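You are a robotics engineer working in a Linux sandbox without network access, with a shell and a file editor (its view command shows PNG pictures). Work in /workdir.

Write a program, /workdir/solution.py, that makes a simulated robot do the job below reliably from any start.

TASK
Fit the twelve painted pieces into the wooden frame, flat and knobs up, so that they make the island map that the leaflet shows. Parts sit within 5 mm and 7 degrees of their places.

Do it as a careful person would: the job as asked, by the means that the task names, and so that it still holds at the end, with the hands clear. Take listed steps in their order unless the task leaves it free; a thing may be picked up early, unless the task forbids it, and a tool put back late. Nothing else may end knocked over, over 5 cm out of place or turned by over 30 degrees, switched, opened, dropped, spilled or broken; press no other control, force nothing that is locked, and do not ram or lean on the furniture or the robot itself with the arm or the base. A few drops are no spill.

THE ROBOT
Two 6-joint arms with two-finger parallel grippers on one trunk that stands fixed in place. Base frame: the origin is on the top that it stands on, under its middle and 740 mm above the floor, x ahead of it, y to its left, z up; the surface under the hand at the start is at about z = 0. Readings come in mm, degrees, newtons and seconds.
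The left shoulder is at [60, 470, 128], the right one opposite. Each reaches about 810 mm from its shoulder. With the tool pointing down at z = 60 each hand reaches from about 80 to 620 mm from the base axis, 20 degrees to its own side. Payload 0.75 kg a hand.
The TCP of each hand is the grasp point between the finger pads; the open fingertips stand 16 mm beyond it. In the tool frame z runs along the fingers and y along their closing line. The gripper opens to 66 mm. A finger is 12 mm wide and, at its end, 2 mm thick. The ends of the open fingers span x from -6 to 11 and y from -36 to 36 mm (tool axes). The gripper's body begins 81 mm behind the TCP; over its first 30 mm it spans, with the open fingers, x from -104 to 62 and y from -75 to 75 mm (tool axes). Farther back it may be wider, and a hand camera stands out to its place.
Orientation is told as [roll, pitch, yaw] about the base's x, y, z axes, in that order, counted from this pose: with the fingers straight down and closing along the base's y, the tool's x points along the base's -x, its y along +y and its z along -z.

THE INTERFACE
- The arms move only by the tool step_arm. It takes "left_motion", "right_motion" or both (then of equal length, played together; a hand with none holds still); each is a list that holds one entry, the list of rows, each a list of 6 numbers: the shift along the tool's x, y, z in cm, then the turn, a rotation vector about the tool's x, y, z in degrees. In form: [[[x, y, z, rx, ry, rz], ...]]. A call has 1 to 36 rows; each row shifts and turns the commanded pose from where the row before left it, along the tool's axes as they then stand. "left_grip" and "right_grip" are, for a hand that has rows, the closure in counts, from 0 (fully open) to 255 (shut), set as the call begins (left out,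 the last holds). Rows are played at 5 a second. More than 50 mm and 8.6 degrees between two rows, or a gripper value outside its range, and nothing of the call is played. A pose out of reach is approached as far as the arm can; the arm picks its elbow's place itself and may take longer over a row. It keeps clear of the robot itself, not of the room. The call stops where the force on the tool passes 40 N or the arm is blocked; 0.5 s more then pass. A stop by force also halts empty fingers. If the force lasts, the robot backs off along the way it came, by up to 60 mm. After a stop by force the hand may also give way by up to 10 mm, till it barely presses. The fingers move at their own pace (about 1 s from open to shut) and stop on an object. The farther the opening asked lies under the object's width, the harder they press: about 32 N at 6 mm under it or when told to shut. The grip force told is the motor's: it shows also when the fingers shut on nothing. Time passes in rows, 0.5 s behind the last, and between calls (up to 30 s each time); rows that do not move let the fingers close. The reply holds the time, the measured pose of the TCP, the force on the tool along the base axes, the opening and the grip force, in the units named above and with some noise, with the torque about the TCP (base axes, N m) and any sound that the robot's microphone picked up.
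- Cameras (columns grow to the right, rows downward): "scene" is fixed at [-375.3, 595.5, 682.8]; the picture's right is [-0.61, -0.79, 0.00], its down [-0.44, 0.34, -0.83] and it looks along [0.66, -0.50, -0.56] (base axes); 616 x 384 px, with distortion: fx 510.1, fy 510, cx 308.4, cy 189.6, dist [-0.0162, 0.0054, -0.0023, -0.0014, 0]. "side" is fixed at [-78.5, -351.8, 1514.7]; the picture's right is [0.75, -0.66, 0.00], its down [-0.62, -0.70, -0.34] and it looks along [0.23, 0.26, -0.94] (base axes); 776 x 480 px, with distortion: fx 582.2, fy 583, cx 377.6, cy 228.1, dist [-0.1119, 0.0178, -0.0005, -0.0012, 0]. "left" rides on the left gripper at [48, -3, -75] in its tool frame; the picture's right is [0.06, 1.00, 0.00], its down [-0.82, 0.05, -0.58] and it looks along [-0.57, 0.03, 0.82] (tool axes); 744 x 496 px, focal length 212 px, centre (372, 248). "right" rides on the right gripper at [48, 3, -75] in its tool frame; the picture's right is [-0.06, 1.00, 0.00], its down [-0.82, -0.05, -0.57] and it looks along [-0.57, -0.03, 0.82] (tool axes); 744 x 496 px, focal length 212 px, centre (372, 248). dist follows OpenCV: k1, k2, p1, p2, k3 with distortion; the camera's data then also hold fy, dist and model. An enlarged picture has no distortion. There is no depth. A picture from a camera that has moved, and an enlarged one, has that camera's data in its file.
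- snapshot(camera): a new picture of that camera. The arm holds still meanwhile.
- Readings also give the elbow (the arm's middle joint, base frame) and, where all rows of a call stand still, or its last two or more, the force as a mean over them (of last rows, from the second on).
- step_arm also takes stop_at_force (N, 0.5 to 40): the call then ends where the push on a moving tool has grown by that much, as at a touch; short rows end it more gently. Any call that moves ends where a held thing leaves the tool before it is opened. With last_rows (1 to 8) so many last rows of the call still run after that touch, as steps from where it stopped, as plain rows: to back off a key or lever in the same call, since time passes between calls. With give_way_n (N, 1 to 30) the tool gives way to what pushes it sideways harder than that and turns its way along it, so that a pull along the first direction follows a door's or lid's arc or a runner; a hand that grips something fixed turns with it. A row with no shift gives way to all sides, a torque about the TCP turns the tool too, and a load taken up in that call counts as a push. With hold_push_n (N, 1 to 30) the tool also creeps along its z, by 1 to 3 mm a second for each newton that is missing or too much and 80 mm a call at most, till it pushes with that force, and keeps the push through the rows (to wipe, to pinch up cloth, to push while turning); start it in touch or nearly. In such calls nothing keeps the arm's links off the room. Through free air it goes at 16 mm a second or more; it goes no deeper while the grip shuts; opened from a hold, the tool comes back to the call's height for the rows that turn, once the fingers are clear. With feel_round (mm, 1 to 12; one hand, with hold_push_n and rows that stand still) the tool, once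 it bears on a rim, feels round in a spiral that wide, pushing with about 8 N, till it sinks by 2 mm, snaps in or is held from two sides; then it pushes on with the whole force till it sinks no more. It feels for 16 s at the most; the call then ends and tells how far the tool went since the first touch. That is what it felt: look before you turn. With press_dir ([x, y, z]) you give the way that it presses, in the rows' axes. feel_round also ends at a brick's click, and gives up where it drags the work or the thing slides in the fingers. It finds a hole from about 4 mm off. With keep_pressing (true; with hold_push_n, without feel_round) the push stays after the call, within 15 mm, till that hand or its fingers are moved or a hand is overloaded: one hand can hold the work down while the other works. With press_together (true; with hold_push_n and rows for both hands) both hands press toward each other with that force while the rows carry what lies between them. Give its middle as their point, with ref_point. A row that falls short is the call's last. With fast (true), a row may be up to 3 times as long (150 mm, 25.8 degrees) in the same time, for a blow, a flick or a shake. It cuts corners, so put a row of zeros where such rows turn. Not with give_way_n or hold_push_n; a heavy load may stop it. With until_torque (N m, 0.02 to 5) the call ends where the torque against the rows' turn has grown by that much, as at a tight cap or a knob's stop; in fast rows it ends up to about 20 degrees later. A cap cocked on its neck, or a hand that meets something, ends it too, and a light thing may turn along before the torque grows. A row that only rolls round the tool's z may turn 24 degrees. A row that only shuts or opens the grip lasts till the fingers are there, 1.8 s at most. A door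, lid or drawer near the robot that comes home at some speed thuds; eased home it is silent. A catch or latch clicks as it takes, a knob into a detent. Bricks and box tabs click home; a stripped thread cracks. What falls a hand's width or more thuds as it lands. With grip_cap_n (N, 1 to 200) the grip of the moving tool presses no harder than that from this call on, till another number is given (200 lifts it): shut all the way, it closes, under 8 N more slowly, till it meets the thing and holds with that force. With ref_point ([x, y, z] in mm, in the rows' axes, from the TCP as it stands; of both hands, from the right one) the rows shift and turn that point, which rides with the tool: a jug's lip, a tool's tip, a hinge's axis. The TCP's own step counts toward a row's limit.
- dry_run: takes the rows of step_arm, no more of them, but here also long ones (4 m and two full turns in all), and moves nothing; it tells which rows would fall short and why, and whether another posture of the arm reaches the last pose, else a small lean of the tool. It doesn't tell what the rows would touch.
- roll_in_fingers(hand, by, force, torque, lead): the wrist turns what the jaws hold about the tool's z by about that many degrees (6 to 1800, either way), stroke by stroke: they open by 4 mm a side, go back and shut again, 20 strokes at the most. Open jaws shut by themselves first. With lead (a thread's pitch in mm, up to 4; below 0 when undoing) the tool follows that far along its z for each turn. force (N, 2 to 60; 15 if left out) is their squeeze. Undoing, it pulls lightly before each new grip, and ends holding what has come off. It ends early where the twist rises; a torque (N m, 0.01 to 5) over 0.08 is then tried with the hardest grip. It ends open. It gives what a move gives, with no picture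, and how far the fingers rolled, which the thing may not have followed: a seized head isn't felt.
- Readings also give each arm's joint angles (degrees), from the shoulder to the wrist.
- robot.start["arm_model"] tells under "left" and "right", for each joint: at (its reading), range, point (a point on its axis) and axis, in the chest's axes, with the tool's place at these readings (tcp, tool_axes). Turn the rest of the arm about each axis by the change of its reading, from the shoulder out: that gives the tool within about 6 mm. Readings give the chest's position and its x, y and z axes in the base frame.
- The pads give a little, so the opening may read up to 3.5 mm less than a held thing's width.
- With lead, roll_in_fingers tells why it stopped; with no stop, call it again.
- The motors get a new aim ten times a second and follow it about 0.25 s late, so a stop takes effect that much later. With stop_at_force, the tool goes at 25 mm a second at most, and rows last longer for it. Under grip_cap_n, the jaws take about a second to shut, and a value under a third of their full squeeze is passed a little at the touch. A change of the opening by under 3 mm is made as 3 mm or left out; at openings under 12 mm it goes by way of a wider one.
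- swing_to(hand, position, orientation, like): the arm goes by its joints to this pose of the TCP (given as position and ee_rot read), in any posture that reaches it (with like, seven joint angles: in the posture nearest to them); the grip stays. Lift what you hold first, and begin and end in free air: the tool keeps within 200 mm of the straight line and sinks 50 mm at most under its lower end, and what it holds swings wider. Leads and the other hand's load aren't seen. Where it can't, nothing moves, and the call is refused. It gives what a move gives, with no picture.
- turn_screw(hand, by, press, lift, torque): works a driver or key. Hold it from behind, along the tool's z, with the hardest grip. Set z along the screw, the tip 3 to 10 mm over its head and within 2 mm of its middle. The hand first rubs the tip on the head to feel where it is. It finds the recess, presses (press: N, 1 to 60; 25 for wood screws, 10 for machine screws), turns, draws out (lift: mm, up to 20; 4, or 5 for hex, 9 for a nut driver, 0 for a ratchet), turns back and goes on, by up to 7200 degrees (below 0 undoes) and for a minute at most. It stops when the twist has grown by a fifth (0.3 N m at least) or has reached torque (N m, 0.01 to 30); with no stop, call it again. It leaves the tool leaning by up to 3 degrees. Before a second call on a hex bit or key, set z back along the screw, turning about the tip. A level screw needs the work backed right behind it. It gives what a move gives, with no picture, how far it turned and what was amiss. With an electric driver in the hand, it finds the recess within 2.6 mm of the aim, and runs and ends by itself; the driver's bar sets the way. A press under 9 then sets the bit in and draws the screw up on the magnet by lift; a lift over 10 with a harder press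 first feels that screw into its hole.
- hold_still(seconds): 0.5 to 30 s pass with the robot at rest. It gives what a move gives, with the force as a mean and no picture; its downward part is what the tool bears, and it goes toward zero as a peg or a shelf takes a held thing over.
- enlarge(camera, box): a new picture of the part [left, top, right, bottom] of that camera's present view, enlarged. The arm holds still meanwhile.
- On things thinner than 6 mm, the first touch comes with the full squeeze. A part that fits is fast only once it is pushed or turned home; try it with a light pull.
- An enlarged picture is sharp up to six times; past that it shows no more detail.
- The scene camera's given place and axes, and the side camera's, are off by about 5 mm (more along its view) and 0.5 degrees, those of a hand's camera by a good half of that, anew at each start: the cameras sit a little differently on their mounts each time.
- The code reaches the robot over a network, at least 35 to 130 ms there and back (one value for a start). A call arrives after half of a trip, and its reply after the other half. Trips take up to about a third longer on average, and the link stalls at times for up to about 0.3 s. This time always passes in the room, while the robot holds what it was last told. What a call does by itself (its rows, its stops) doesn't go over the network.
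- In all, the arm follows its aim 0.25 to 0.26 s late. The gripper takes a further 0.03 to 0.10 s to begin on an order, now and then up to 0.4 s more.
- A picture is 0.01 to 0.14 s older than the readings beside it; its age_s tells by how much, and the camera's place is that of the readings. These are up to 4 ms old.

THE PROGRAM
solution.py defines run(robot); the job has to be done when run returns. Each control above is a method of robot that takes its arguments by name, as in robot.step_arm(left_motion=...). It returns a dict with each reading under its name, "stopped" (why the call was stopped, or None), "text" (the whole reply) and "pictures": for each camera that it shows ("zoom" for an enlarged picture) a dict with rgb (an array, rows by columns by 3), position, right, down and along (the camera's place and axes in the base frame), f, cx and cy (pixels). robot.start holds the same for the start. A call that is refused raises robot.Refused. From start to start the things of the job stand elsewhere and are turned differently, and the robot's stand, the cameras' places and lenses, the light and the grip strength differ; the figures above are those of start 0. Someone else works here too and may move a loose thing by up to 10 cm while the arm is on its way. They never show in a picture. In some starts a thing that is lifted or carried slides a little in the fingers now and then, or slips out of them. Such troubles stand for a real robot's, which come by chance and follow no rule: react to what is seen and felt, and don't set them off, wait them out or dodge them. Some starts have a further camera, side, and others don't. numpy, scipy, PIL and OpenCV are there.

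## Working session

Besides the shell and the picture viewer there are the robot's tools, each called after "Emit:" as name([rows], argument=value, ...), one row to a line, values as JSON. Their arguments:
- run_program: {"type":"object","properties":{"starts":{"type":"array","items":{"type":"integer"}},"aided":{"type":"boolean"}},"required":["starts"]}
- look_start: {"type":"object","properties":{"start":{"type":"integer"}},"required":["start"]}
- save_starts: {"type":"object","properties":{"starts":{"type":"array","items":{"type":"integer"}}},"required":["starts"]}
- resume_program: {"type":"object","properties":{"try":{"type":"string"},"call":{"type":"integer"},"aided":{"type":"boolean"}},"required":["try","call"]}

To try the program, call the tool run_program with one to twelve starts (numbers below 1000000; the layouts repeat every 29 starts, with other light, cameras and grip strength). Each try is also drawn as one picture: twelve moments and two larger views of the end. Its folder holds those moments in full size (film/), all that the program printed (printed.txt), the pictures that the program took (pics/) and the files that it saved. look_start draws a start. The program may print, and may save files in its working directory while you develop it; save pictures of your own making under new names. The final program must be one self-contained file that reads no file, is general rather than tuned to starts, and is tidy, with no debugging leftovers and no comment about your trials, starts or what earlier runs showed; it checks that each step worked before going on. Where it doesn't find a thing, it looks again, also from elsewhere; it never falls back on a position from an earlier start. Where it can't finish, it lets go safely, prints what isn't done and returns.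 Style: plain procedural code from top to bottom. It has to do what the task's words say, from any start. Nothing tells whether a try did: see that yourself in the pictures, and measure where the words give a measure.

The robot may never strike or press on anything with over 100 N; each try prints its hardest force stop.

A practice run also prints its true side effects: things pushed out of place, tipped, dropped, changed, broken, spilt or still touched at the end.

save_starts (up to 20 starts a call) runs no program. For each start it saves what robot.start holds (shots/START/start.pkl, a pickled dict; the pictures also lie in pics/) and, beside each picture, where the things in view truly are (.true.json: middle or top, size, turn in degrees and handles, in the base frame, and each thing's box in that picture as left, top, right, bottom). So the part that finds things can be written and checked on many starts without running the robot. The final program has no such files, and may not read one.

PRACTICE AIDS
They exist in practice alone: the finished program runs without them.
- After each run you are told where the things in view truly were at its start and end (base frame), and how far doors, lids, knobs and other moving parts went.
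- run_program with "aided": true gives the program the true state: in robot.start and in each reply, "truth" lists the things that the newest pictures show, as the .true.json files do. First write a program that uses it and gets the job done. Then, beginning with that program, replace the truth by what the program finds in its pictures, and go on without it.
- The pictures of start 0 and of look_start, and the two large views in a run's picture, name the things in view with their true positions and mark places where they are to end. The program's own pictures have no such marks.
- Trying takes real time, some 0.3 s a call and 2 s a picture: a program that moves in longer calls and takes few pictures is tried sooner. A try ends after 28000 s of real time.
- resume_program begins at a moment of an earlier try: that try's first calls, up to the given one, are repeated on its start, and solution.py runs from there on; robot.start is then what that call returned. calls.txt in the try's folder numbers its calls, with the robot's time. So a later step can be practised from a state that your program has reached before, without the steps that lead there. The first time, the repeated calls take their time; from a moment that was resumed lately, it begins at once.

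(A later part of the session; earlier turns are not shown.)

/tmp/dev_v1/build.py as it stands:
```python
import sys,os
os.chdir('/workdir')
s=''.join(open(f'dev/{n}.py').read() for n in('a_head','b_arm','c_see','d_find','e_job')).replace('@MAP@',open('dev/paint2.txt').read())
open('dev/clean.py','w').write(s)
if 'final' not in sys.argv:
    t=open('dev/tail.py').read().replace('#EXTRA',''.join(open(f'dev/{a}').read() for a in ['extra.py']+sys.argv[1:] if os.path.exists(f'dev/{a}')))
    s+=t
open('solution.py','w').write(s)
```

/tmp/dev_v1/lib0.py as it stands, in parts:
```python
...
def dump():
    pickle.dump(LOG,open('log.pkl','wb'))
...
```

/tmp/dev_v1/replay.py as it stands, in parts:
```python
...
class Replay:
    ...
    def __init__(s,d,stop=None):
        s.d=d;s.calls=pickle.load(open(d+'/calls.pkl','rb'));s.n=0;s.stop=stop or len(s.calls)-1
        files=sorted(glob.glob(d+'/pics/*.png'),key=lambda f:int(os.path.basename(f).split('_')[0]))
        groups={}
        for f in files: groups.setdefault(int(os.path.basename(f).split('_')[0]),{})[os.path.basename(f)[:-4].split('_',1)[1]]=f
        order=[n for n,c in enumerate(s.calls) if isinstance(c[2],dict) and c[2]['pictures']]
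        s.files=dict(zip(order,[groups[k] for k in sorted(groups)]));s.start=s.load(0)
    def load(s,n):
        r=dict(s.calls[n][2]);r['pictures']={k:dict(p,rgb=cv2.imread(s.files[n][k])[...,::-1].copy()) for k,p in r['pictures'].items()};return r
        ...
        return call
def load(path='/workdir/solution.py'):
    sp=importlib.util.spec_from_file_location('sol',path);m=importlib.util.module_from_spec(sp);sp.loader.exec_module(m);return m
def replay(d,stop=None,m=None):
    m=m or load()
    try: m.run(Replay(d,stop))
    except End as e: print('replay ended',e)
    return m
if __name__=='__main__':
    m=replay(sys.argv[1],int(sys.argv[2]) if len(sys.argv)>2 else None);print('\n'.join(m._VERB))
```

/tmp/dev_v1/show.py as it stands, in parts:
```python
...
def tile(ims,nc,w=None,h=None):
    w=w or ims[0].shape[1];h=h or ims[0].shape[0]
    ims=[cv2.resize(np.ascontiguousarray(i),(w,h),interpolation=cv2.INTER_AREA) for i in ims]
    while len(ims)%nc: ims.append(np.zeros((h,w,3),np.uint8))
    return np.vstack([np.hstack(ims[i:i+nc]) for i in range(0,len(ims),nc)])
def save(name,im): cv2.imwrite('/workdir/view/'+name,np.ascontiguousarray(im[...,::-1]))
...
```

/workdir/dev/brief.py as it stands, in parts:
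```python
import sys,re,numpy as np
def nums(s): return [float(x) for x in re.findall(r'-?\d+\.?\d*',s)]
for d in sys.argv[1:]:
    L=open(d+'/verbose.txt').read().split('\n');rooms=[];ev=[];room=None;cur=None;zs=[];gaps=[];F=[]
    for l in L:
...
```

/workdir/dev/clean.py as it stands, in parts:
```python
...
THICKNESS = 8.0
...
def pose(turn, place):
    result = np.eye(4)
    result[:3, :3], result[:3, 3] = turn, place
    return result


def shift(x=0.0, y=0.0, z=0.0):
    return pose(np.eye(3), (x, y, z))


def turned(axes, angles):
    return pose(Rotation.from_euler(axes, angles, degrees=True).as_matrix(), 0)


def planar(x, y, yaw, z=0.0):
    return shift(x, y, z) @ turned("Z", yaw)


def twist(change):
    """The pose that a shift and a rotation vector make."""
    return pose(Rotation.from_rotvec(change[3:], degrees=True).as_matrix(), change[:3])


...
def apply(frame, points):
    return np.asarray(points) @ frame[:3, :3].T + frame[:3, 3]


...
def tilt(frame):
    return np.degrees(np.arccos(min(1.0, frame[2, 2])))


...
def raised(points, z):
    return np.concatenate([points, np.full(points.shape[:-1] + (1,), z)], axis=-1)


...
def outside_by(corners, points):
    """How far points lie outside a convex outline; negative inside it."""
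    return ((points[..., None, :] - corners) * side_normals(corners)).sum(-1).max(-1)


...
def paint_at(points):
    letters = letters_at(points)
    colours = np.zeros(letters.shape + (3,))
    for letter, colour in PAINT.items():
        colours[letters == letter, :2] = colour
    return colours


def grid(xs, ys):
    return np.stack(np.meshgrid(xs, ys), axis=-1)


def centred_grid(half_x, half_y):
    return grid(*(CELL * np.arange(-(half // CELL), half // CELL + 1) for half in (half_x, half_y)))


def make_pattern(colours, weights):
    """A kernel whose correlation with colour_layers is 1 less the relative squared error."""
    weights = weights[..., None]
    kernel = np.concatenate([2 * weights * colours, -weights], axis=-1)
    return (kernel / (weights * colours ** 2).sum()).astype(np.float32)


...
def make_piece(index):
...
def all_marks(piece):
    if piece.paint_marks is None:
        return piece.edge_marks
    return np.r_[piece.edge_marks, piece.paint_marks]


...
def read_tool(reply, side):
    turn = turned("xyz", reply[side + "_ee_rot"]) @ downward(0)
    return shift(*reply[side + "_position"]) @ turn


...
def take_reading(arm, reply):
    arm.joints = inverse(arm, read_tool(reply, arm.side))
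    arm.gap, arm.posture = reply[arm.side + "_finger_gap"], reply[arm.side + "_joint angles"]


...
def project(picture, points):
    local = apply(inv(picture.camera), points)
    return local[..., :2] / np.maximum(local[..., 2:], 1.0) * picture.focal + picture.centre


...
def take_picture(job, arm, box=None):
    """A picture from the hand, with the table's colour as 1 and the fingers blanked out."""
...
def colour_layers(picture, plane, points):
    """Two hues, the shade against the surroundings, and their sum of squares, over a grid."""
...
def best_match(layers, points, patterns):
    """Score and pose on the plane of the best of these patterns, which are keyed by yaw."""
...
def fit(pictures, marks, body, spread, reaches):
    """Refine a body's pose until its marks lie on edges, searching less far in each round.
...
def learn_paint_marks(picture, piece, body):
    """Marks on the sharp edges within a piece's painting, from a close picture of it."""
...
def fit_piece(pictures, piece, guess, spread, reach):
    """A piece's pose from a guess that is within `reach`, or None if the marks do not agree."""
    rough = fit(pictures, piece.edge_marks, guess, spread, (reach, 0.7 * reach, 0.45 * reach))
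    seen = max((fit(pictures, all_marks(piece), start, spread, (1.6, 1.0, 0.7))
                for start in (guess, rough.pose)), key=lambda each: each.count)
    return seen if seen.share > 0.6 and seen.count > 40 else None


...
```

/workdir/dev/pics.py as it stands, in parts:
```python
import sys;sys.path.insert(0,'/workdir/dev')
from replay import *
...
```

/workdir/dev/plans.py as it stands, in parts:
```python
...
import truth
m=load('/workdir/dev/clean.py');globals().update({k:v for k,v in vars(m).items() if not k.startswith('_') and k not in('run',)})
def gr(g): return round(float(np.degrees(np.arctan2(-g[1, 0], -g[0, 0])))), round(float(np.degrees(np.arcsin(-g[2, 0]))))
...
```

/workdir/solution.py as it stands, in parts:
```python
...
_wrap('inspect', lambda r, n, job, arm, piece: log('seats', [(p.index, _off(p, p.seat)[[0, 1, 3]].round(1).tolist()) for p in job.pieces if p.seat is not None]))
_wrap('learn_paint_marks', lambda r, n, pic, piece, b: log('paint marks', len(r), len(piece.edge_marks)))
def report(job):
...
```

Emit:
run_program(starts=[20,21,22,23])

```text
start 20: the program ran to its end; ended at 1697 s after 1910 calls; force stops 0; side effects: none; picture: runs/021_start20/film.png
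truly, at the start (base frame, mm): map piece middle [489.0, -536.0, 14.0], turned -24.0 degrees; map piece middle [220.0, 463.0, 14.0], turned 30.0 degrees; map piece middle [222.0, -327.0, 14.0], turned -113.0 degrees; map piece middle [407.0, 222.0, 14.0], turned 30.0 degrees; map piece middle [282.0, -220.0, 14.0], turned 45.0 degrees; map piece middle [146.0, 250.0, 14.0], turned 86.0 degrees; map piece middle [578.0, 318.0, 14.0], turned 155.0 degrees; map piece middle [431.0, -375.0, 14.0], turned 15.0 degrees; map piece middle [392.0, -211.0, 14.0], turned 148.0 degrees; map piece middle [250.0, 213.0, 14.0], turned 131.0 degrees; map piece middle [375.0, 428.0, 14.0], turned -75.0 degrees; map piece middle [522.0, -281.0, 14.0], turned -26.0 degrees; puzzle frame middle [357.0, -10.0, 12.0], turned -90.0 degrees; map puzzle leaflet middle [583.0, 41.0, 133.0], turned -93.0 degrees
truly, at the end (base frame, mm): map piece middle [413.0, 71.0, 30.0], turned -90.0 degrees; map piece middle [408.0, 23.0, 30.0], turned -90.0 degrees; map piece middle [414.0, -28.0, 30.0], turned -90.0 degrees; map piece middle [409.0, -87.0, 30.0], turned -90.0 degrees; map piece middle [357.0, 72.0, 30.0], turned -90.0 degrees; map piece middle [351.0, 18.0, 30.0], turned -90.0 degrees; map piece middle [372.0, -42.0, 30.0], turned -89.0 degrees; map piece middle [352.0, -92.0, 30.0], turned -90.0 degrees; map piece middle [306.0, 66.0, 30.0], turned -90.0 degrees; map piece middle [301.0, 5.0, 30.0], turned -90.0 degrees; map piece middle [310.0, -40.0, 30.0], turned -90.0 degrees; map piece middle [301.0, -87.0, 30.0], turned -90.0 degrees; model tree middle [337.0, 788.0, 22.0], turned -90.0 degrees; model tree middle [277.0, 788.0, 22.0], turned -90.0 degrees; model tree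 middle [397.0, 788.0, 22.0], turned -90.0 degrees; model tree middle [457.0, 788.0, 22.0], turned -90.0 degrees
Trouble: injected drop table
Trouble: injected drop rim
Trouble: injected drop on
Trouble: the left hand does not get to piece 1 of row 2
Trouble: injected drop on
Trouble: injected drop gap
Trouble: injected drop on
Trouble: injected drop gap
All twelve pieces lie in place.

start 21: the program ran to its end; ended at 8015 s after 8196 calls; force stops 0; side effects: none; picture: runs/021_start21/film.png
truly, at the start (base frame, mm): map piece middle [386.0, -338.0, 14.0], turned -75.0 degrees; map piece middle [222.0, 273.0, 14.0], turned -44.0 degrees; map piece middle [555.0, -337.0, 14.0], turned 114.0 degrees; map piece middle [453.0, 200.0, 14.0], turned 98.0 degrees; map piece middle [216.0, -356.0, 14.0], turned 94.0 degrees; map piece middle [246.0, 421.0, 14.0], turned -169.0 degrees; map piece middle [580.0, 221.0, 14.0], turned -100.0 degrees; map piece middle [361.0, -215.0, 14.0], turned 94.0 degrees; map piece middle [257.0, -229.0, 14.0], turned 36.0 degrees; map piece middle [487.0, 439.0, 14.0], turned -97.0 degrees; map piece middle [365.0, 251.0, 14.0], turned 175.0 degrees; map piece middle [191.0, 97.0, 14.0], turned 111.0 degrees; puzzle frame middle [357.0, -10.0, 12.0], turned -90.0 degrees; map puzzle leaflet middle [629.0, -49.0, 133.0], turned -88.0 degrees
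truly, at the end (base frame, mm): map piece middle [413.0, 71.0, 30.0], turned -90.0 degrees; map piece middle [408.0, 21.0, 30.0], turned -90.0 degrees; map piece middle [413.0, -30.0, 30.0], turned -90.0 degrees; map piece middle [408.0, -87.0, 30.0], turned -90.0 degrees; map piece middle [358.0, 72.0, 30.0], turned -90.0 degrees; map piece middle [350.0, 15.0, 30.0], turned -90.0 degrees; map piece middle [383.0, 12.0, 47.0], turned -97.0 degrees; map piece middle [352.0, -92.0, 30.0], turned -90.0 degrees; map piece middle [305.0, 65.0, 30.0], turned -90.0 degrees; map piece middle [301.0, 5.0, 30.0], turned -90.0 degrees; map piece middle [365.0, 251.0, 14.0], turned 175.0 degrees; map piece middle [191.0, 97.0, 14.0], turned 111.0 degrees; model tree middle [337.0, 788.0, 22.0], turned -90.0 degrees; model tree middle [277.0, 788.0, 22.0], turned -90.0 degrees; model tree middle [397.0, 788.0, 22.0], turned -90.0 degrees; model tree middle [457.0, 788.0, 22.0], turned -90.0 degrees
Trouble: injected drop table
Trouble: injected drop rim
Trouble: injected drop on
Trouble: injected drop on
Trouble: injected drop gap
Trouble: injected drop on
Not fitted: piece 2 of row 2, piece 3 of row 2, piece 4 of row 3, piece 3 of row 3

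start 22: the program ran to its end; ended at 4822 s after 5499 calls; force stops 0; side effects: none; picture: runs/021_start22/film.png
truly, at the start (base frame, mm): map piece middle [381.0, -205.0, 14.0], turned -141.0 degrees; map piece middle [256.0, 233.0, 14.0], turned 177.0 degrees; map piece middle [266.0, -244.0, 14.0], turned 95.0 degrees; map piece middle [410.0, 210.0, 14.0], turned 35.0 degrees; map piece middle [582.0, -300.0, 14.0], turned 4.0 degrees; map piece middle [159.0, 309.0, 14.0], turned -113.0 degrees; map piece middle [103.0, 39.0, 14.0], turned 56.0 degrees; map piece middle [185.0, -384.0, 14.0], turned -25.0 degrees; map piece middle [160.0, -148.0, 14.0], turned -151.0 degrees; map piece middle [526.0, 340.0, 14.0], turned -23.0 degrees; map piece middle [406.0, 325.0, 14.0], turned -106.0 degrees; map piece middle [325.0, -457.0, 14.0], turned 112.0 degrees; puzzle frame middle [357.0, -10.0, 12.0], turned -90.0 degrees; map puzzle leaflet middle [612.0, -5.0, 133.0], turned -92.0 degrees
truly, at the end (base frame, mm): map piece middle [413.0, 71.0, 30.0], turned -90.0 degrees; map piece middle [408.0, 22.0, 30.0], turned -90.0 degrees; map piece middle [180.0, -54.0, 13.0], turned -74.0 degrees; map piece middle [408.0, -88.0, 30.0], turned -90.0 degrees; map piece middle [357.0, 72.0, 30.0], turned -90.0 degrees; map piece middle [351.0, 17.0, 30.0], turned -90.0 degrees; map piece middle [373.0, -42.0, 30.0], turned -90.0 degrees; map piece middle [351.0, -91.0, 30.0], turned -90.0 degrees; map piece middle [305.0, 66.0, 30.0], turned -90.0 degrees; map piece middle [436.0, 31.0, 47.0], turned -108.0 degrees; map piece middle [310.0, -41.0, 30.0], turned -90.0 degrees; map piece middle [299.0, -87.0, 30.0], turned -90.0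 degrees; model tree middle [337.0, 788.0, 22.0], turned -90.0 degrees; model tree middle [277.0, 788.0, 22.0], turned -90.0 degrees; model tree middle [397.0, 788.0, 22.0], turned -90.0 degrees; model tree middle [457.0, 788.0, 22.0], turned -90.0 degrees
Trouble: injected drop table
Trouble: injected drop rim
Trouble: injected drop on
Trouble: injected drop on
Trouble: injected drop gap
Trouble: injected drop on
Trouble: injected drop gap
Trouble: piece 3 of row 1 is nowhere to be seen
Trouble: piece 3 of row 1 is nowhere to be seen
Trouble: piece 3 of row 1 is nowhere to be seen
Trouble: piece 3 of row 1 is nowhere to be seen
Trouble: piece 3 of row 1 is nowhere to be seen
Trouble: piece 3 of row 1 is nowhere to be seen
Trouble: piece 3 of row 1 is nowhere to be seen
Trouble: piece 3 of row 1 is nowhere to be seen
Trouble: piece 3 of row 1 is nowhere to be seen
Trouble: piece 3 of row 1 is nowhere to be seen
Trouble: piece 3 of row 1 is nowhere to be seen
Trouble: piece 3 of row 1 is nowhere to be seen
Trouble: piece 3 of row 1 is nowhere to be seen
Not fitted: piece 3 of row 1, piece 2 of row 3

start 23: the program ran to its end; ended at 5203 s after 5744 calls; force stops 0; side effects: none; picture: runs/021_start23/film.png
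truly, at the start (base frame, mm): map piece middle [330.0, -199.0, 14.0], turned -13.0 degrees; map piece middle [359.0, 185.0, 14.0], turned -99.0 degrees; map piece middle [315.0, -353.0, 14.0], turned -131.0 degrees; map piece middle [463.0, 173.0, 14.0], turned 159.0 degrees; map piece middle [602.0, -421.0, 14.0], turned -53.0 degrees; map piece middle [464.0, 307.0, 14.0], turned -49.0 degrees; map piece middle [286.0, 326.0, 14.0], turned 27.0 degrees; map piece middle [415.0, -488.0, 14.0], turned 121.0 degrees; map piece middle [468.0, -352.0, 14.0], turned 106.0 degrees; map piece middle [466.0, 439.0, 14.0], turned -144.0 degrees; map piece middle [119.0, 17.0, 14.0], turned -156.0 degrees; map piece middle [183.0, -160.0, 14.0], turned 84.0 degrees; puzzle frame middle [357.0, -10.0, 12.0], turned -90.0 degrees; map puzzle leaflet middle [619.0, -34.0, 133.0], turned -91.0 degrees
truly, at the end (base frame, mm): map piece middle [413.0, 71.0, 30.0], turned -90.0 degrees; map piece middle [408.0, 23.0, 30.0], turned -90.0 degrees; map piece middle [150.0, 32.0, 11.0], turned -68.0 degrees; map piece middle [408.0, -88.0, 30.0], turned -90.0 degrees; map piece middle [357.0, 72.0, 30.0], turned -90.0 degrees; map piece middle [351.0, 18.0, 30.0], turned -89.0 degrees; map piece middle [374.0, -42.0, 30.0], turned -90.0 degrees; map piece middle [351.0, -92.0, 30.0], turned -90.0 degrees; map piece middle [305.0, 66.0, 30.0], turned -90.0 degrees; map piece middle [301.0, 6.0, 30.0], turned -90.0 degrees; map piece middle [311.0, -41.0, 30.0], turned -90.0 degrees; map piece middle [299.0, -87.0, 30.0], turned -90.0 degrees
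Trouble: injected drop table
Trouble: injected drop rim
Trouble: injected drop on
Trouble: injected drop on
Trouble: injected drop gap
Trouble: injected drop on
Trouble: injected drop gap
Trouble: piece 3 of row 1 is nowhere to be seen
Trouble: piece 3 of row 1 is nowhere to be seen
Trouble: piece 3 of row 1 is nowhere to be seen
Trouble: piece 3 of row 1 is nowhere to be seen
Trouble: piece 3 of row 1 is nowhere to be seen
Trouble: piece 3 of row 1 is nowhere to be seen
Trouble: piece 3 of row 1 is nowhere to be seen
Trouble: piece 3 of row 1 is nowhere to be seen
Trouble: piece 3 of row 1 is nowhere to be seen
Trouble: piece 3 of row 1 is nowhere to be seen
Trouble: piece 3 of row 1 is nowhere to be seen
Trouble: piece 3 of row 1 is nowhere to be seen
Trouble: piece 3 of row 1 is nowhere to be seen
Not fitted: piece 3 of row 1
```

```bash
cd /workdir && grep INJECT runs/021*/verbose.txt | cut -c10-120 | grep -v table; ls runs/021_start22/film | tail -4; cat > /tmp/f1.py <<'EOF'
import sys;sys.path.insert(0,'/workdir/dev')
from replay import *
from show import *
import re
ims=[]
for run,p in (('021_start22','2'),('021_start23','2'),('021_start22','9'),('021_start21','6')):
    d='/workdir/runs/'+run;n0=[int(l[1:].split()[0]) for l in open(d+'/verbose.txt') if f'INJECT {p} ' in l][0]
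    r=Replay(d);ks=[k for k in r.files if k>n0]
    k=ks[1] if p!='2' else ks[0]
    im=next(iter(r.load(k)['pictures'].values()))['rgb'].copy()
    if p=='2': im=cv2.resize(im[40:240,222:522],(744,496),interpolation=cv2.INTER_CUBIC)
    cv2.putText(im,f'{run} {k}',(5,20),0,.6,(255,255,255),2);ims.append(im)
save('a.png',tile(ims,2))
EOF
python3 /tmp/f1.py
```

```text
start20/verbose.txt:[326 202s] INJECT 2 rim [252.71 -80.73  60.9  -69.96   0.2 ]
start20/verbose.txt:[534 302s] INJECT 4 on [412.04  41.21  59.44 -84.78   0.16]
start20/verbose.txt:[1230 657s] INJECT 6 on [ 415.51 -115.25   60.89  -81.27    0.1 ]
start20/verbose.txt:[1343 709s] INJECT 7 gap [ 352.66  -99.96   60.76 -110.81    0.25]
start20/verbose.txt:[1517 788s] INJECT 9 on [ 344.97  100.72   60.84 -100.31    0.34]
start20/verbose.txt:[1727 897s] INJECT 10 gap [317.53 -47.28  59.17 -76.11   0.07]
start21/verbose.txt:[337 213s] INJECT 2 rim [ 288.07   75.27   60.45 -111.23    0.23]
start21/verbose.txt:[533 310s] INJECT 4 on [419.96  89.36  61.52 -87.18   0.36]
start21/verbose.txt:[700 408s] INJECT 6 on [ 379.81   13.8    59.52 -104.25    0.2 ]
start21/verbose.txt:[878 502s] INJECT 7 gap [ 364.61  -98.6    61.42 -101.82    0.38]
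start21/verbose.txt:[1565 805s] INJECT 9 on [341.42  86.16  61.62 -77.64   0.64]
start22/verbose.txt:[313 195s] INJECT 2 rim [250.35  12.54  60.38 -83.86   0.31]
start22/verbose.txt:[1028 592s] INJECT 4 on [387.67  51.29  61.17 -93.3    0.2 ]
start22/verbose.txt:[1582 867s] INJECT 6 on [345.58  33.73  60.75 -94.91   0.37]
start22/verbose.txt:[1964 1069s] INJECT 7 gap [349.96 -80.39  54.29 -81.62   0.28]
start22/verbose.txt:[2557 1354s] INJECT 9 on [ 418.51   40.73   58.91 -107.83    0.21]
start22/verbose.txt:[2951 1551s] INJECT 10 gap [308.99 -52.7   57.   -79.56   0.43]
start23/verbose.txt:[320 202s] INJECT 2 rim [ 240.37  -14.51   57.62 -107.44    0.51]
start23/verbose.txt:[1009 588s] INJECT 4 on [380.92  14.62  61.78 -96.     0.62]
start23/verbose.txt:[1558 862s] INJECT 6 on [ 323.67   10.44   60.02 -113.22    0.23]
start23/verbose.txt:[1936 1066s] INJECT 7 gap [ 338.53  -88.37   59.89 -106.27    0.19]
start23/verbose.txt:[2701 1442s] INJECT 9 on [ 405.09   10.64   61.29 -100.21    0.29]
start23/verbose.txt:[3269 1746s] INJECT 10 gap [313.68 -50.63  58.4  -98.7    0.15]
08_2800s.png
09_3442s.png
10_4018s.png
11_4822s.png
```

View /workdir/view/a.png

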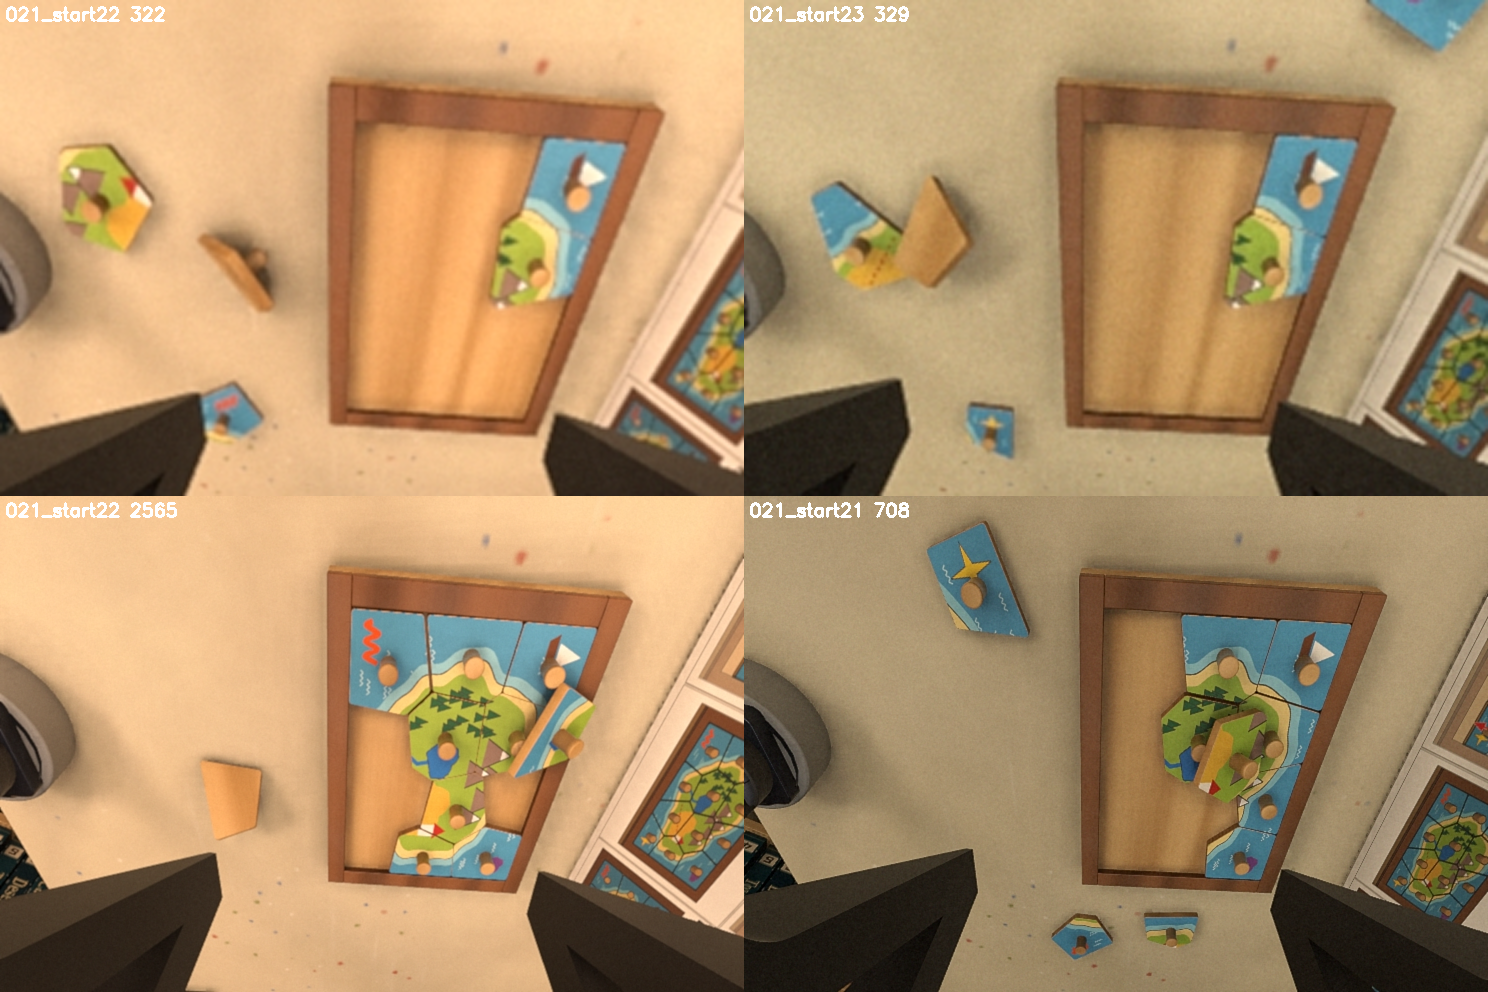

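```bash
cd /workdir && python3 dev/build.py && cat > dev/leanset.py <<'EOF'
import sys,re,warnings;sys.path.insert(0,'/workdir/dev');warnings.simplefilter('ignore')
from replay import *
def nums(s): return [float(x) for x in re.findall(r'-?\d+\.?\d*',s)]
out=[]
for run in sys.argv[1:]:
    m=load(run+'/solution.py');replay(run,150,m);job=m._JOB[0];R=Replay(run);L=open(run+'/verbose.txt').read().split('\n')
    def picture(n):
        side=R.calls[n][1]['camera'];arm=job.arms[side=='right'];k=n
        while not(isinstance(R.calls[k][2],dict) and side+'_position' in R.calls[k][2]): k-=1
        m.take_reading(arm,R.calls[k][2]);arm.piece=None
        fake=m.SimpleNamespace(robot=m.SimpleNamespace(snapshot=lambda **k:R.load(n)))
        p=m.take_picture(fake,arm);return dict(vars(p),rgb=None,mask=np.isnan(p.rgb[...,0]),tint=arm.tint)
    for i,l in enumerate(L):
        if 'INJECT' in l and 'table' not in l:
            n0=int(l[1:].split()[0]);v=nums(l.split('INJECT')[1]);idx=int(v[0])
            piece=[p for p in job.pieces if p.index==idx][0]
            j=[k for k in range(i) if 'paint marks' in L[k] and f'fit_loose {idx} ' in L[k-1]][0];w=nums(L[j-1].split('] ',1)[1]);n1=int(L[j][1:].split()[0])
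            d=picture(n1);q=m.SimpleNamespace(**d);q.rgb=(q.raw/q.tint).astype(np.float32);q.rgb[q.mask]=np.nan
            piece.paint_marks=None;f=m.fit_piece([q],piece,m.planar(w[1],w[2],w[4],w[3]),np.array([8,8,1.5,.5,.5,10]),4)
            paint=m.learn_paint_marks(q,piece,f.pose)
            c=[int(x[1:].split()[0]) for x in L[i:] if '] cands' in x][:2]
            shots=[]
            for n in c:
                shots.append([picture(n)]+([picture(n+1)] if R.calls[n+1][0]=='enlarge' else []))
            out.append(dict(run=run[-7:],index=idx,kind=l.split()[4],at=v[1:],paint=paint,shots=shots,frame=job.frame,leaflet=job.leaflet,wall=job.wall))
pickle.dump(out,open('/tmp/lean.pkl','wb'));print(len(out))
EOF
python3 dev/leanset.py runs/021_start2{0,1,2,3} 2>&1 | tail -3; cat > /tmp/l1.py <<'EOF'
import sys,warnings,time;sys.path.insert(0,'/workdir/dev');warnings.simplefilter('ignore')
from ovl import *
m=load('/workdir/dev/clean.py');globals().update({k:v for k,v in vars(m).items() if not k.startswith('_') and k not in('run',)})
np.set_printoptions(linewidth=200,suppress=True,precision=2)
P=[make_piece(i) for i in range(12)];D=pickle.load(open('/tmp/lean.pkl','rb'))
def pic_of(p):
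    q=SimpleNamespace(**p);q.rgb=(q.raw/q.tint).astype(np.float32);q.rgb[q.mask]=np.nan;return q
if __name__=='__main__':
    ims=[]
    for k,d in enumerate(D):
        q=pic_of(d['shots'][0][0]);u,v=project(q,np.r_[d['at'][:2],30]).astype(int)
        im=cv2.resize(np.pad(q.raw,((60,60),(60,60),(0,0)))[v:v+120,u:u+120],(240,240),interpolation=cv2.INTER_CUBIC)
        cv2.putText(im,f"{k} p{d['index']} {d['kind']}",(5,20),0,.6,(255,255,255),2);ims.append(im)
    save('a.png',tile(ims,6))
EOF
python3 /tmp/l1.py
```

```text
replay ended 151 snapshot
replay ended 151 dry_run
23
```

View /workdir/view/a.png

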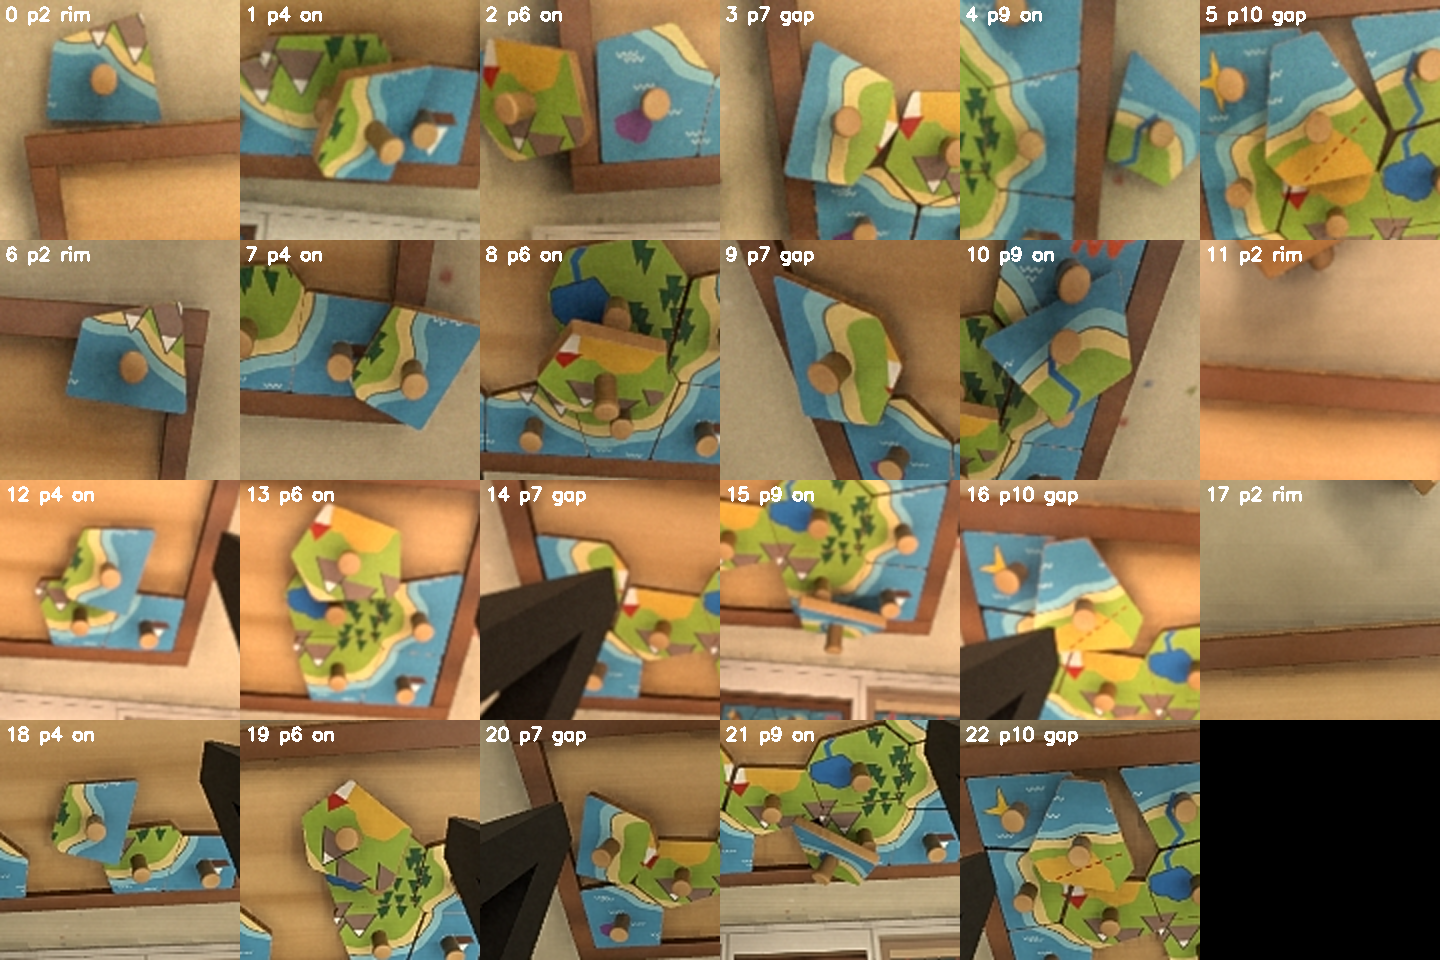

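```bash
cd /workdir && cat > /tmp/l2.py <<'EOF'
from l1 import *
LEANS=[np.eye(4)]+[twist(np.r_[0,0,0,lean*np.cos(a),lean*np.sin(a),0]) for lean,count in((20,6),(38,10)) for a in np.arange(count)*2*np.pi/count]
def inner_pattern(piece,yaw):
    points=centred_grid(48,48)@turned('Z',yaw)[:2,:2]
    w=((outside_by(piece.outline,points)<0)&(norm(points,axis=-1)>9))*1.0
    return make_pattern(paint_at(points+piece.knob),w)
def leaning_matches(picture,piece,middles,patterns):
    points,found=centred_grid(75,75),[]
    for middle,lean in product(middles,LEANS):
        plane=shift(*middle)@lean
        score,place=best_match(colour_layers(picture,plane,points),points,patterns)
        found.append((score,plane@place@shift(z=-THICKNESS)))
    return sorted(found,key=lambda e:-e[0])
def fit_lean(pic,piece,g):
    return fit([pic],all_marks(piece),g,np.array([8,8,15,15,15,10]),(6,4.5,3,2,1.4,1,0.7))
if __name__=='__main__':
  ims=[];mode=sys.argv[1]
  for k,d in enumerate(D):
    piece=P[d['index']];piece.paint_marks=d['paint'];q=pic_of(d['shots'][0][0]);t=time.time()
    pats=piece.patterns if mode=='a' else {y:inner_pattern(piece,y) for y in piece.patterns}
    mids=raised(grid(*[(-45,0,45)]*2).reshape(-1,2)+d['at'][:2],32)
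    M=leaning_matches(q,piece,mids,pats)
    F=[fit_lean(q,piece,g) for s,g in M[:4]];b=int(np.argmax([f.count for f in F]));f=F[b]
    print(k,f'{M[0][0]:.2f} best {b} sh {f.share:.2f} z {f.pose[2,3]:.0f} t {tilt(f.pose):.0f}',end=' | ')
    u,v=project(q,np.r_[d['at'][:2],30]).astype(int)
    im=cv2.resize(np.pad(q.raw,((60,60),(60,60),(0,0)))[v:v+120,u:u+120],(240,240),interpolation=cv2.INTER_CUBIC)
    for g,c in((M[0][1],(255,255,255)),(f.pose,(255,0,255))):
        cv2.polylines(im,[((project(q,apply(g,raised(piece.outline,8)))-(u-60,v-60))*2).astype(np.int32)],True,c,1,cv2.LINE_AA)
    cv2.putText(im,f"{k} {f.share:.2f}",(5,20),0,.6,(255,255,255),2);ims.append(im)
  print(time.time()-t);save(f'{mode}.png',tile(ims,6))
EOF
cd /tmp && (python3 l2.py a > a.txt & python3 l2.py b > b.txt; wait; cat a.txt b.txt)
```

```text
0 0.85 best 2 sh 0.53 z 14 t 24 | 1 0.48 best 2 sh 0.39 z 22 t 30 | 2 0.56 best 2 sh 0.51 z 22 t 29 | 3 0.76 best 2 sh 0.70 z 26 t 17 | 4 0.75 best 1 sh 0.47 z 19 t 21 | 5 0.72 best 3 sh 0.54 z 27 t 14 | 6 0.84 best 0 sh 0.72 z 27 t 2 | 7 0.76 best 0 sh 0.68 z 23 t 1 | 8 0.45 best 1 sh 0.38 z 19 t 23 | 9 0.61 best 0 sh 0.74 z 25 t 0 | 10 0.64 best 1 sh 0.72 z 34 t 30 | 11 -0.04 best 3 sh 0.02 z 38 t 21 | 12 0.75 best 0 sh 0.45 z 25 t 10 | 13 0.71 best 3 sh 0.59 z 27 t 4 | 14 0.28 best 0 sh 0.17 z 14 t 36 | 15 0.54 best 2 sh 0.18 z 36 t 17 | 16 0.73 best 0 sh 0.35 z 28 t 16 | 17 0.02 best 0 sh 0.01 z 4 t 36 | 18 0.73 best 0 sh 0.61 z 24 t 10 | 19 0.68 best 2 sh 0.57 z 26 t 24 | 20 0.59 best 3 sh 0.29 z 37 t 38 | 21 0.60 best 0 sh 0.29 z 12 t 32 | 22 0.73 best 0 sh 0.55 z 23 t 0 | 7.9238667488098145
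0 0.89 best 1 sh 0.52 z 16 t 29 | 1 0.67 best 1 sh 0.35 z 21 t 32 | 2 0.67 best 2 sh 0.51 z 22 t 29 | 3 0.88 best 0 sh 0.70 z 26 t 17 | 4 0.81 best 0 sh 0.30 z 27 t 31 | 5 0.93 best 1 sh 0.53 z 25 t 10 | 6 0.92 best 1 sh 0.72 z 27 t 2 | 7 0.84 best 0 sh 0.68 z 23 t 1 | 8 0.65 best 0 sh 0.38 z 19 t 23 | 9 0.76 best 0 sh 0.74 z 25 t 0 | 10 0.82 best 1 sh 0.72 z 34 t 30 | 11 -0.03 best 2 sh 0.01 z 37 t 21 | 12 0.88 best 0 sh 0.37 z 22 t 21 | 13 0.84 best 0 sh 0.47 z 28 t 14 | 14 0.48 best 2 sh 0.17 z 14 t 36 | 15 0.78 best 3 sh 0.09 z 2 t 40 | 16 0.89 best 2 sh 0.35 z 28 t 16 | 17 0.03 best 1 sh 0.02 z 49 t 37 | 18 0.87 best 2 sh 0.57 z 24 t 9 | 19 0.80 best 2 sh 0.60 z 28 t 33 | 20 0.81 best 0 sh 0.19 z 18 t 35 | 21 0.73 best 0 sh 0.29 z 12 t 32 | 22 0.92 best 2 sh 0.55 z 23 t 1 | 7.963633060455322
```

View /workdir/view/b.png

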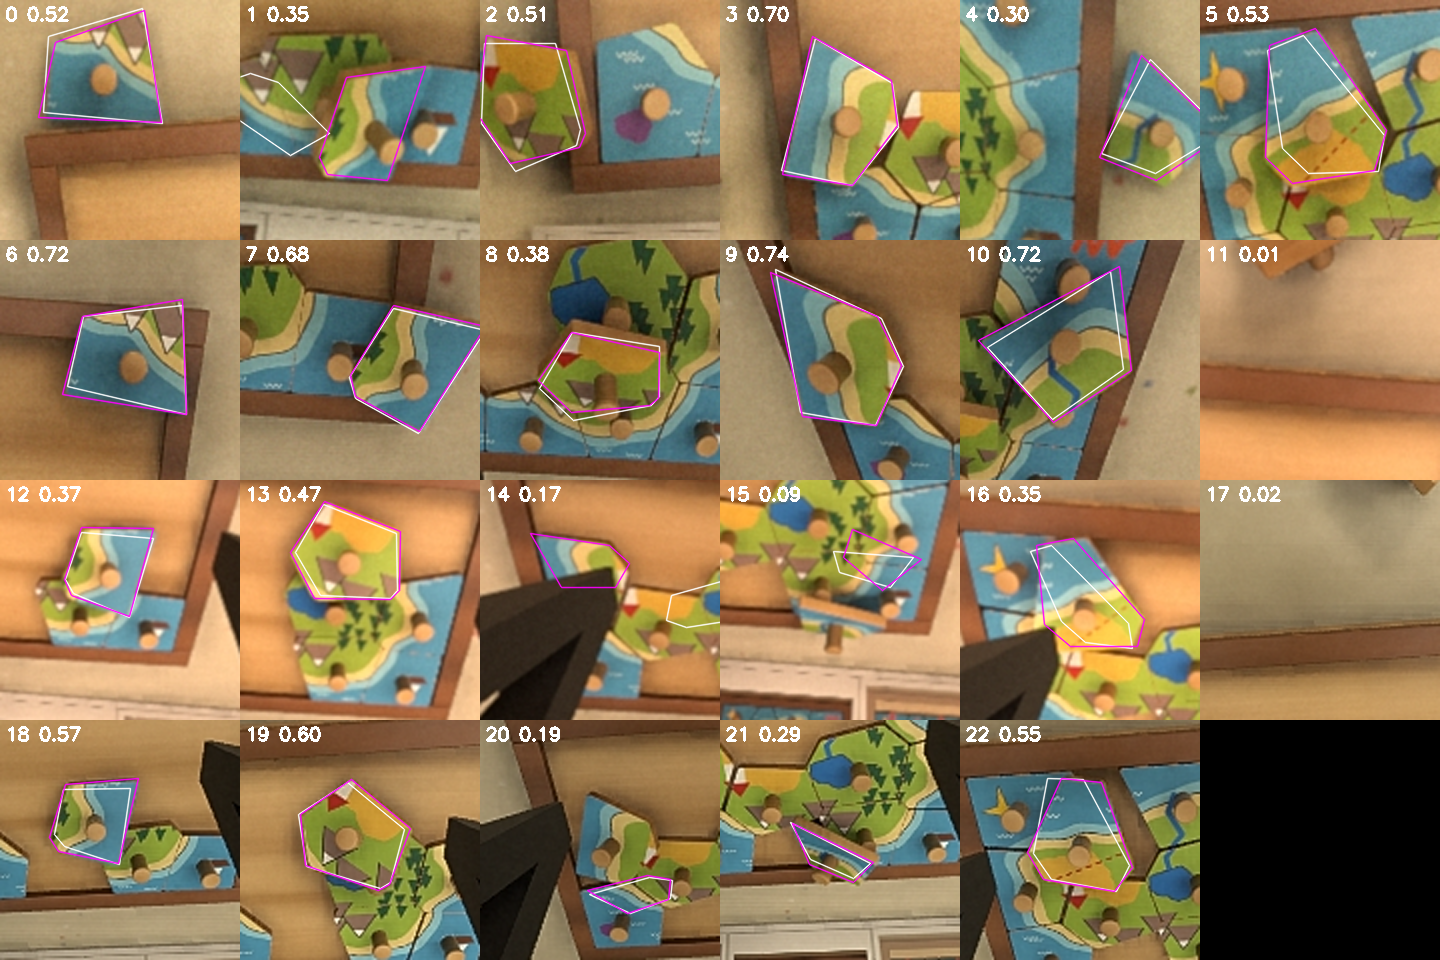

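```bash
cd /workdir && awk '/INJECT 4/{f=1} /INJECT 6/{f=0} f' runs/021_start20/verbose.txt | grep -E "plan|TROUBLE|MOVED|fit_loose 4 \[|sink|settle False" | cut -c1-140 | head -16; echo; awk '/INJECT 9/{f=1} f' runs/021_start21/verbose.txt | grep -E "plan|TROUBLE|MOVED|fit_loose . \[|False" | cut -c1-140 | sed -n '1,22p'
```

```text
[536 303s] next_step TROUBLE injected drop on
[691 385s] fit_loose 4 [ 409.73   43.46   35.67 -105.01   30.34]
[692 386s] === plan 0 left (60, 12) bend 67 None
[697 390s] MOVED 0 None
[706 396s] fit_loose 4 [ 410.57   43.81   35.17 -104.64   30.25]
[818 459s] === plan 4 left (84, 12) bend 75 None
[823 462s] fit_loose 4 [ 409.87   43.9    34.81 -104.94   30.16]
[832 465s] sink 4 4.12 [-3.3, 4.2, 10.5]
[832 465s] pick TROUBLE the left hand does not get to piece 1 of row 2
[832 465s] next_step TROUBLE the left hand does not get to piece 1 of row 2
[865 484s] fit_loose 4 [ 410.51   43.64   35.   -104.52   30.14]
[982 540s] === plan 4 left (48, 0) bend 65 None
[987 541s] fit_loose 4 [ 410.19   43.58   35.11 -104.8    30.22]
[993 543s] sink 3 0.41 [-0.3, -1.1, 3.2]
[1014 555s] sink 1 0.66 [0.0, 2.4, 1.0]
[1022 558s] sink 2 0.56 [-1.1, -0.2, 2.2]

[1567 805s] next_step TROUBLE injected drop on
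[1610 828s] fit_loose 9 [336.31  75.6   33.64 -60.3   27.88]
[1729 888s] === plan 9 left (-24, 12) bend 67 None
[1734 890s] fit_loose 9 [336.66  76.25  33.77 -60.26  27.78]
[1773 911s] settle False 6 0.35 [ 0.13 -0.53  0.   -0.06  0.29  0.04] -1.1
[1796 925s] fit_loose 5 [356.31  19.99  16.37 -89.43   0.14]
[1903 978s] === plan 5 left (36, 12) bend 67 None
[1908 980s] MOVED 5 None
[1921 988s] fit_loose 5 [356.54  20.6   16.64 -89.36   0.1 ]
[2028 1037s] === plan 5 left (36, 12) bend 67 None
[2033 1039s] MOVED 5 None
[2046 1047s] fit_loose 5 [356.3   20.17  16.28 -89.46   0.07]
[2153 1092s] === plan 5 left (36, 12) bend 67 None
[2158 1094s] MOVED 5 None
[2171 1101s] fit_loose 5 [356.37  20.14  16.48 -89.36   0.09]
[2279 1148s] === plan 5 left (36, 12) bend 67 None
[2284 1151s] MOVED 5 None
[2297 1158s] fit_loose 5 [356.12  20.57  16.18 -89.38   0.04]
[2404 1204s] === plan 5 left (36, 12) bend 67 None
[2409 1206s] MOVED 5 None
[2422 1213s] fit_loose 5 [356.27  20.35  16.49 -89.38   0.08]
[2530 1259s] === plan 5 left (36, 12) bend 67 None
```

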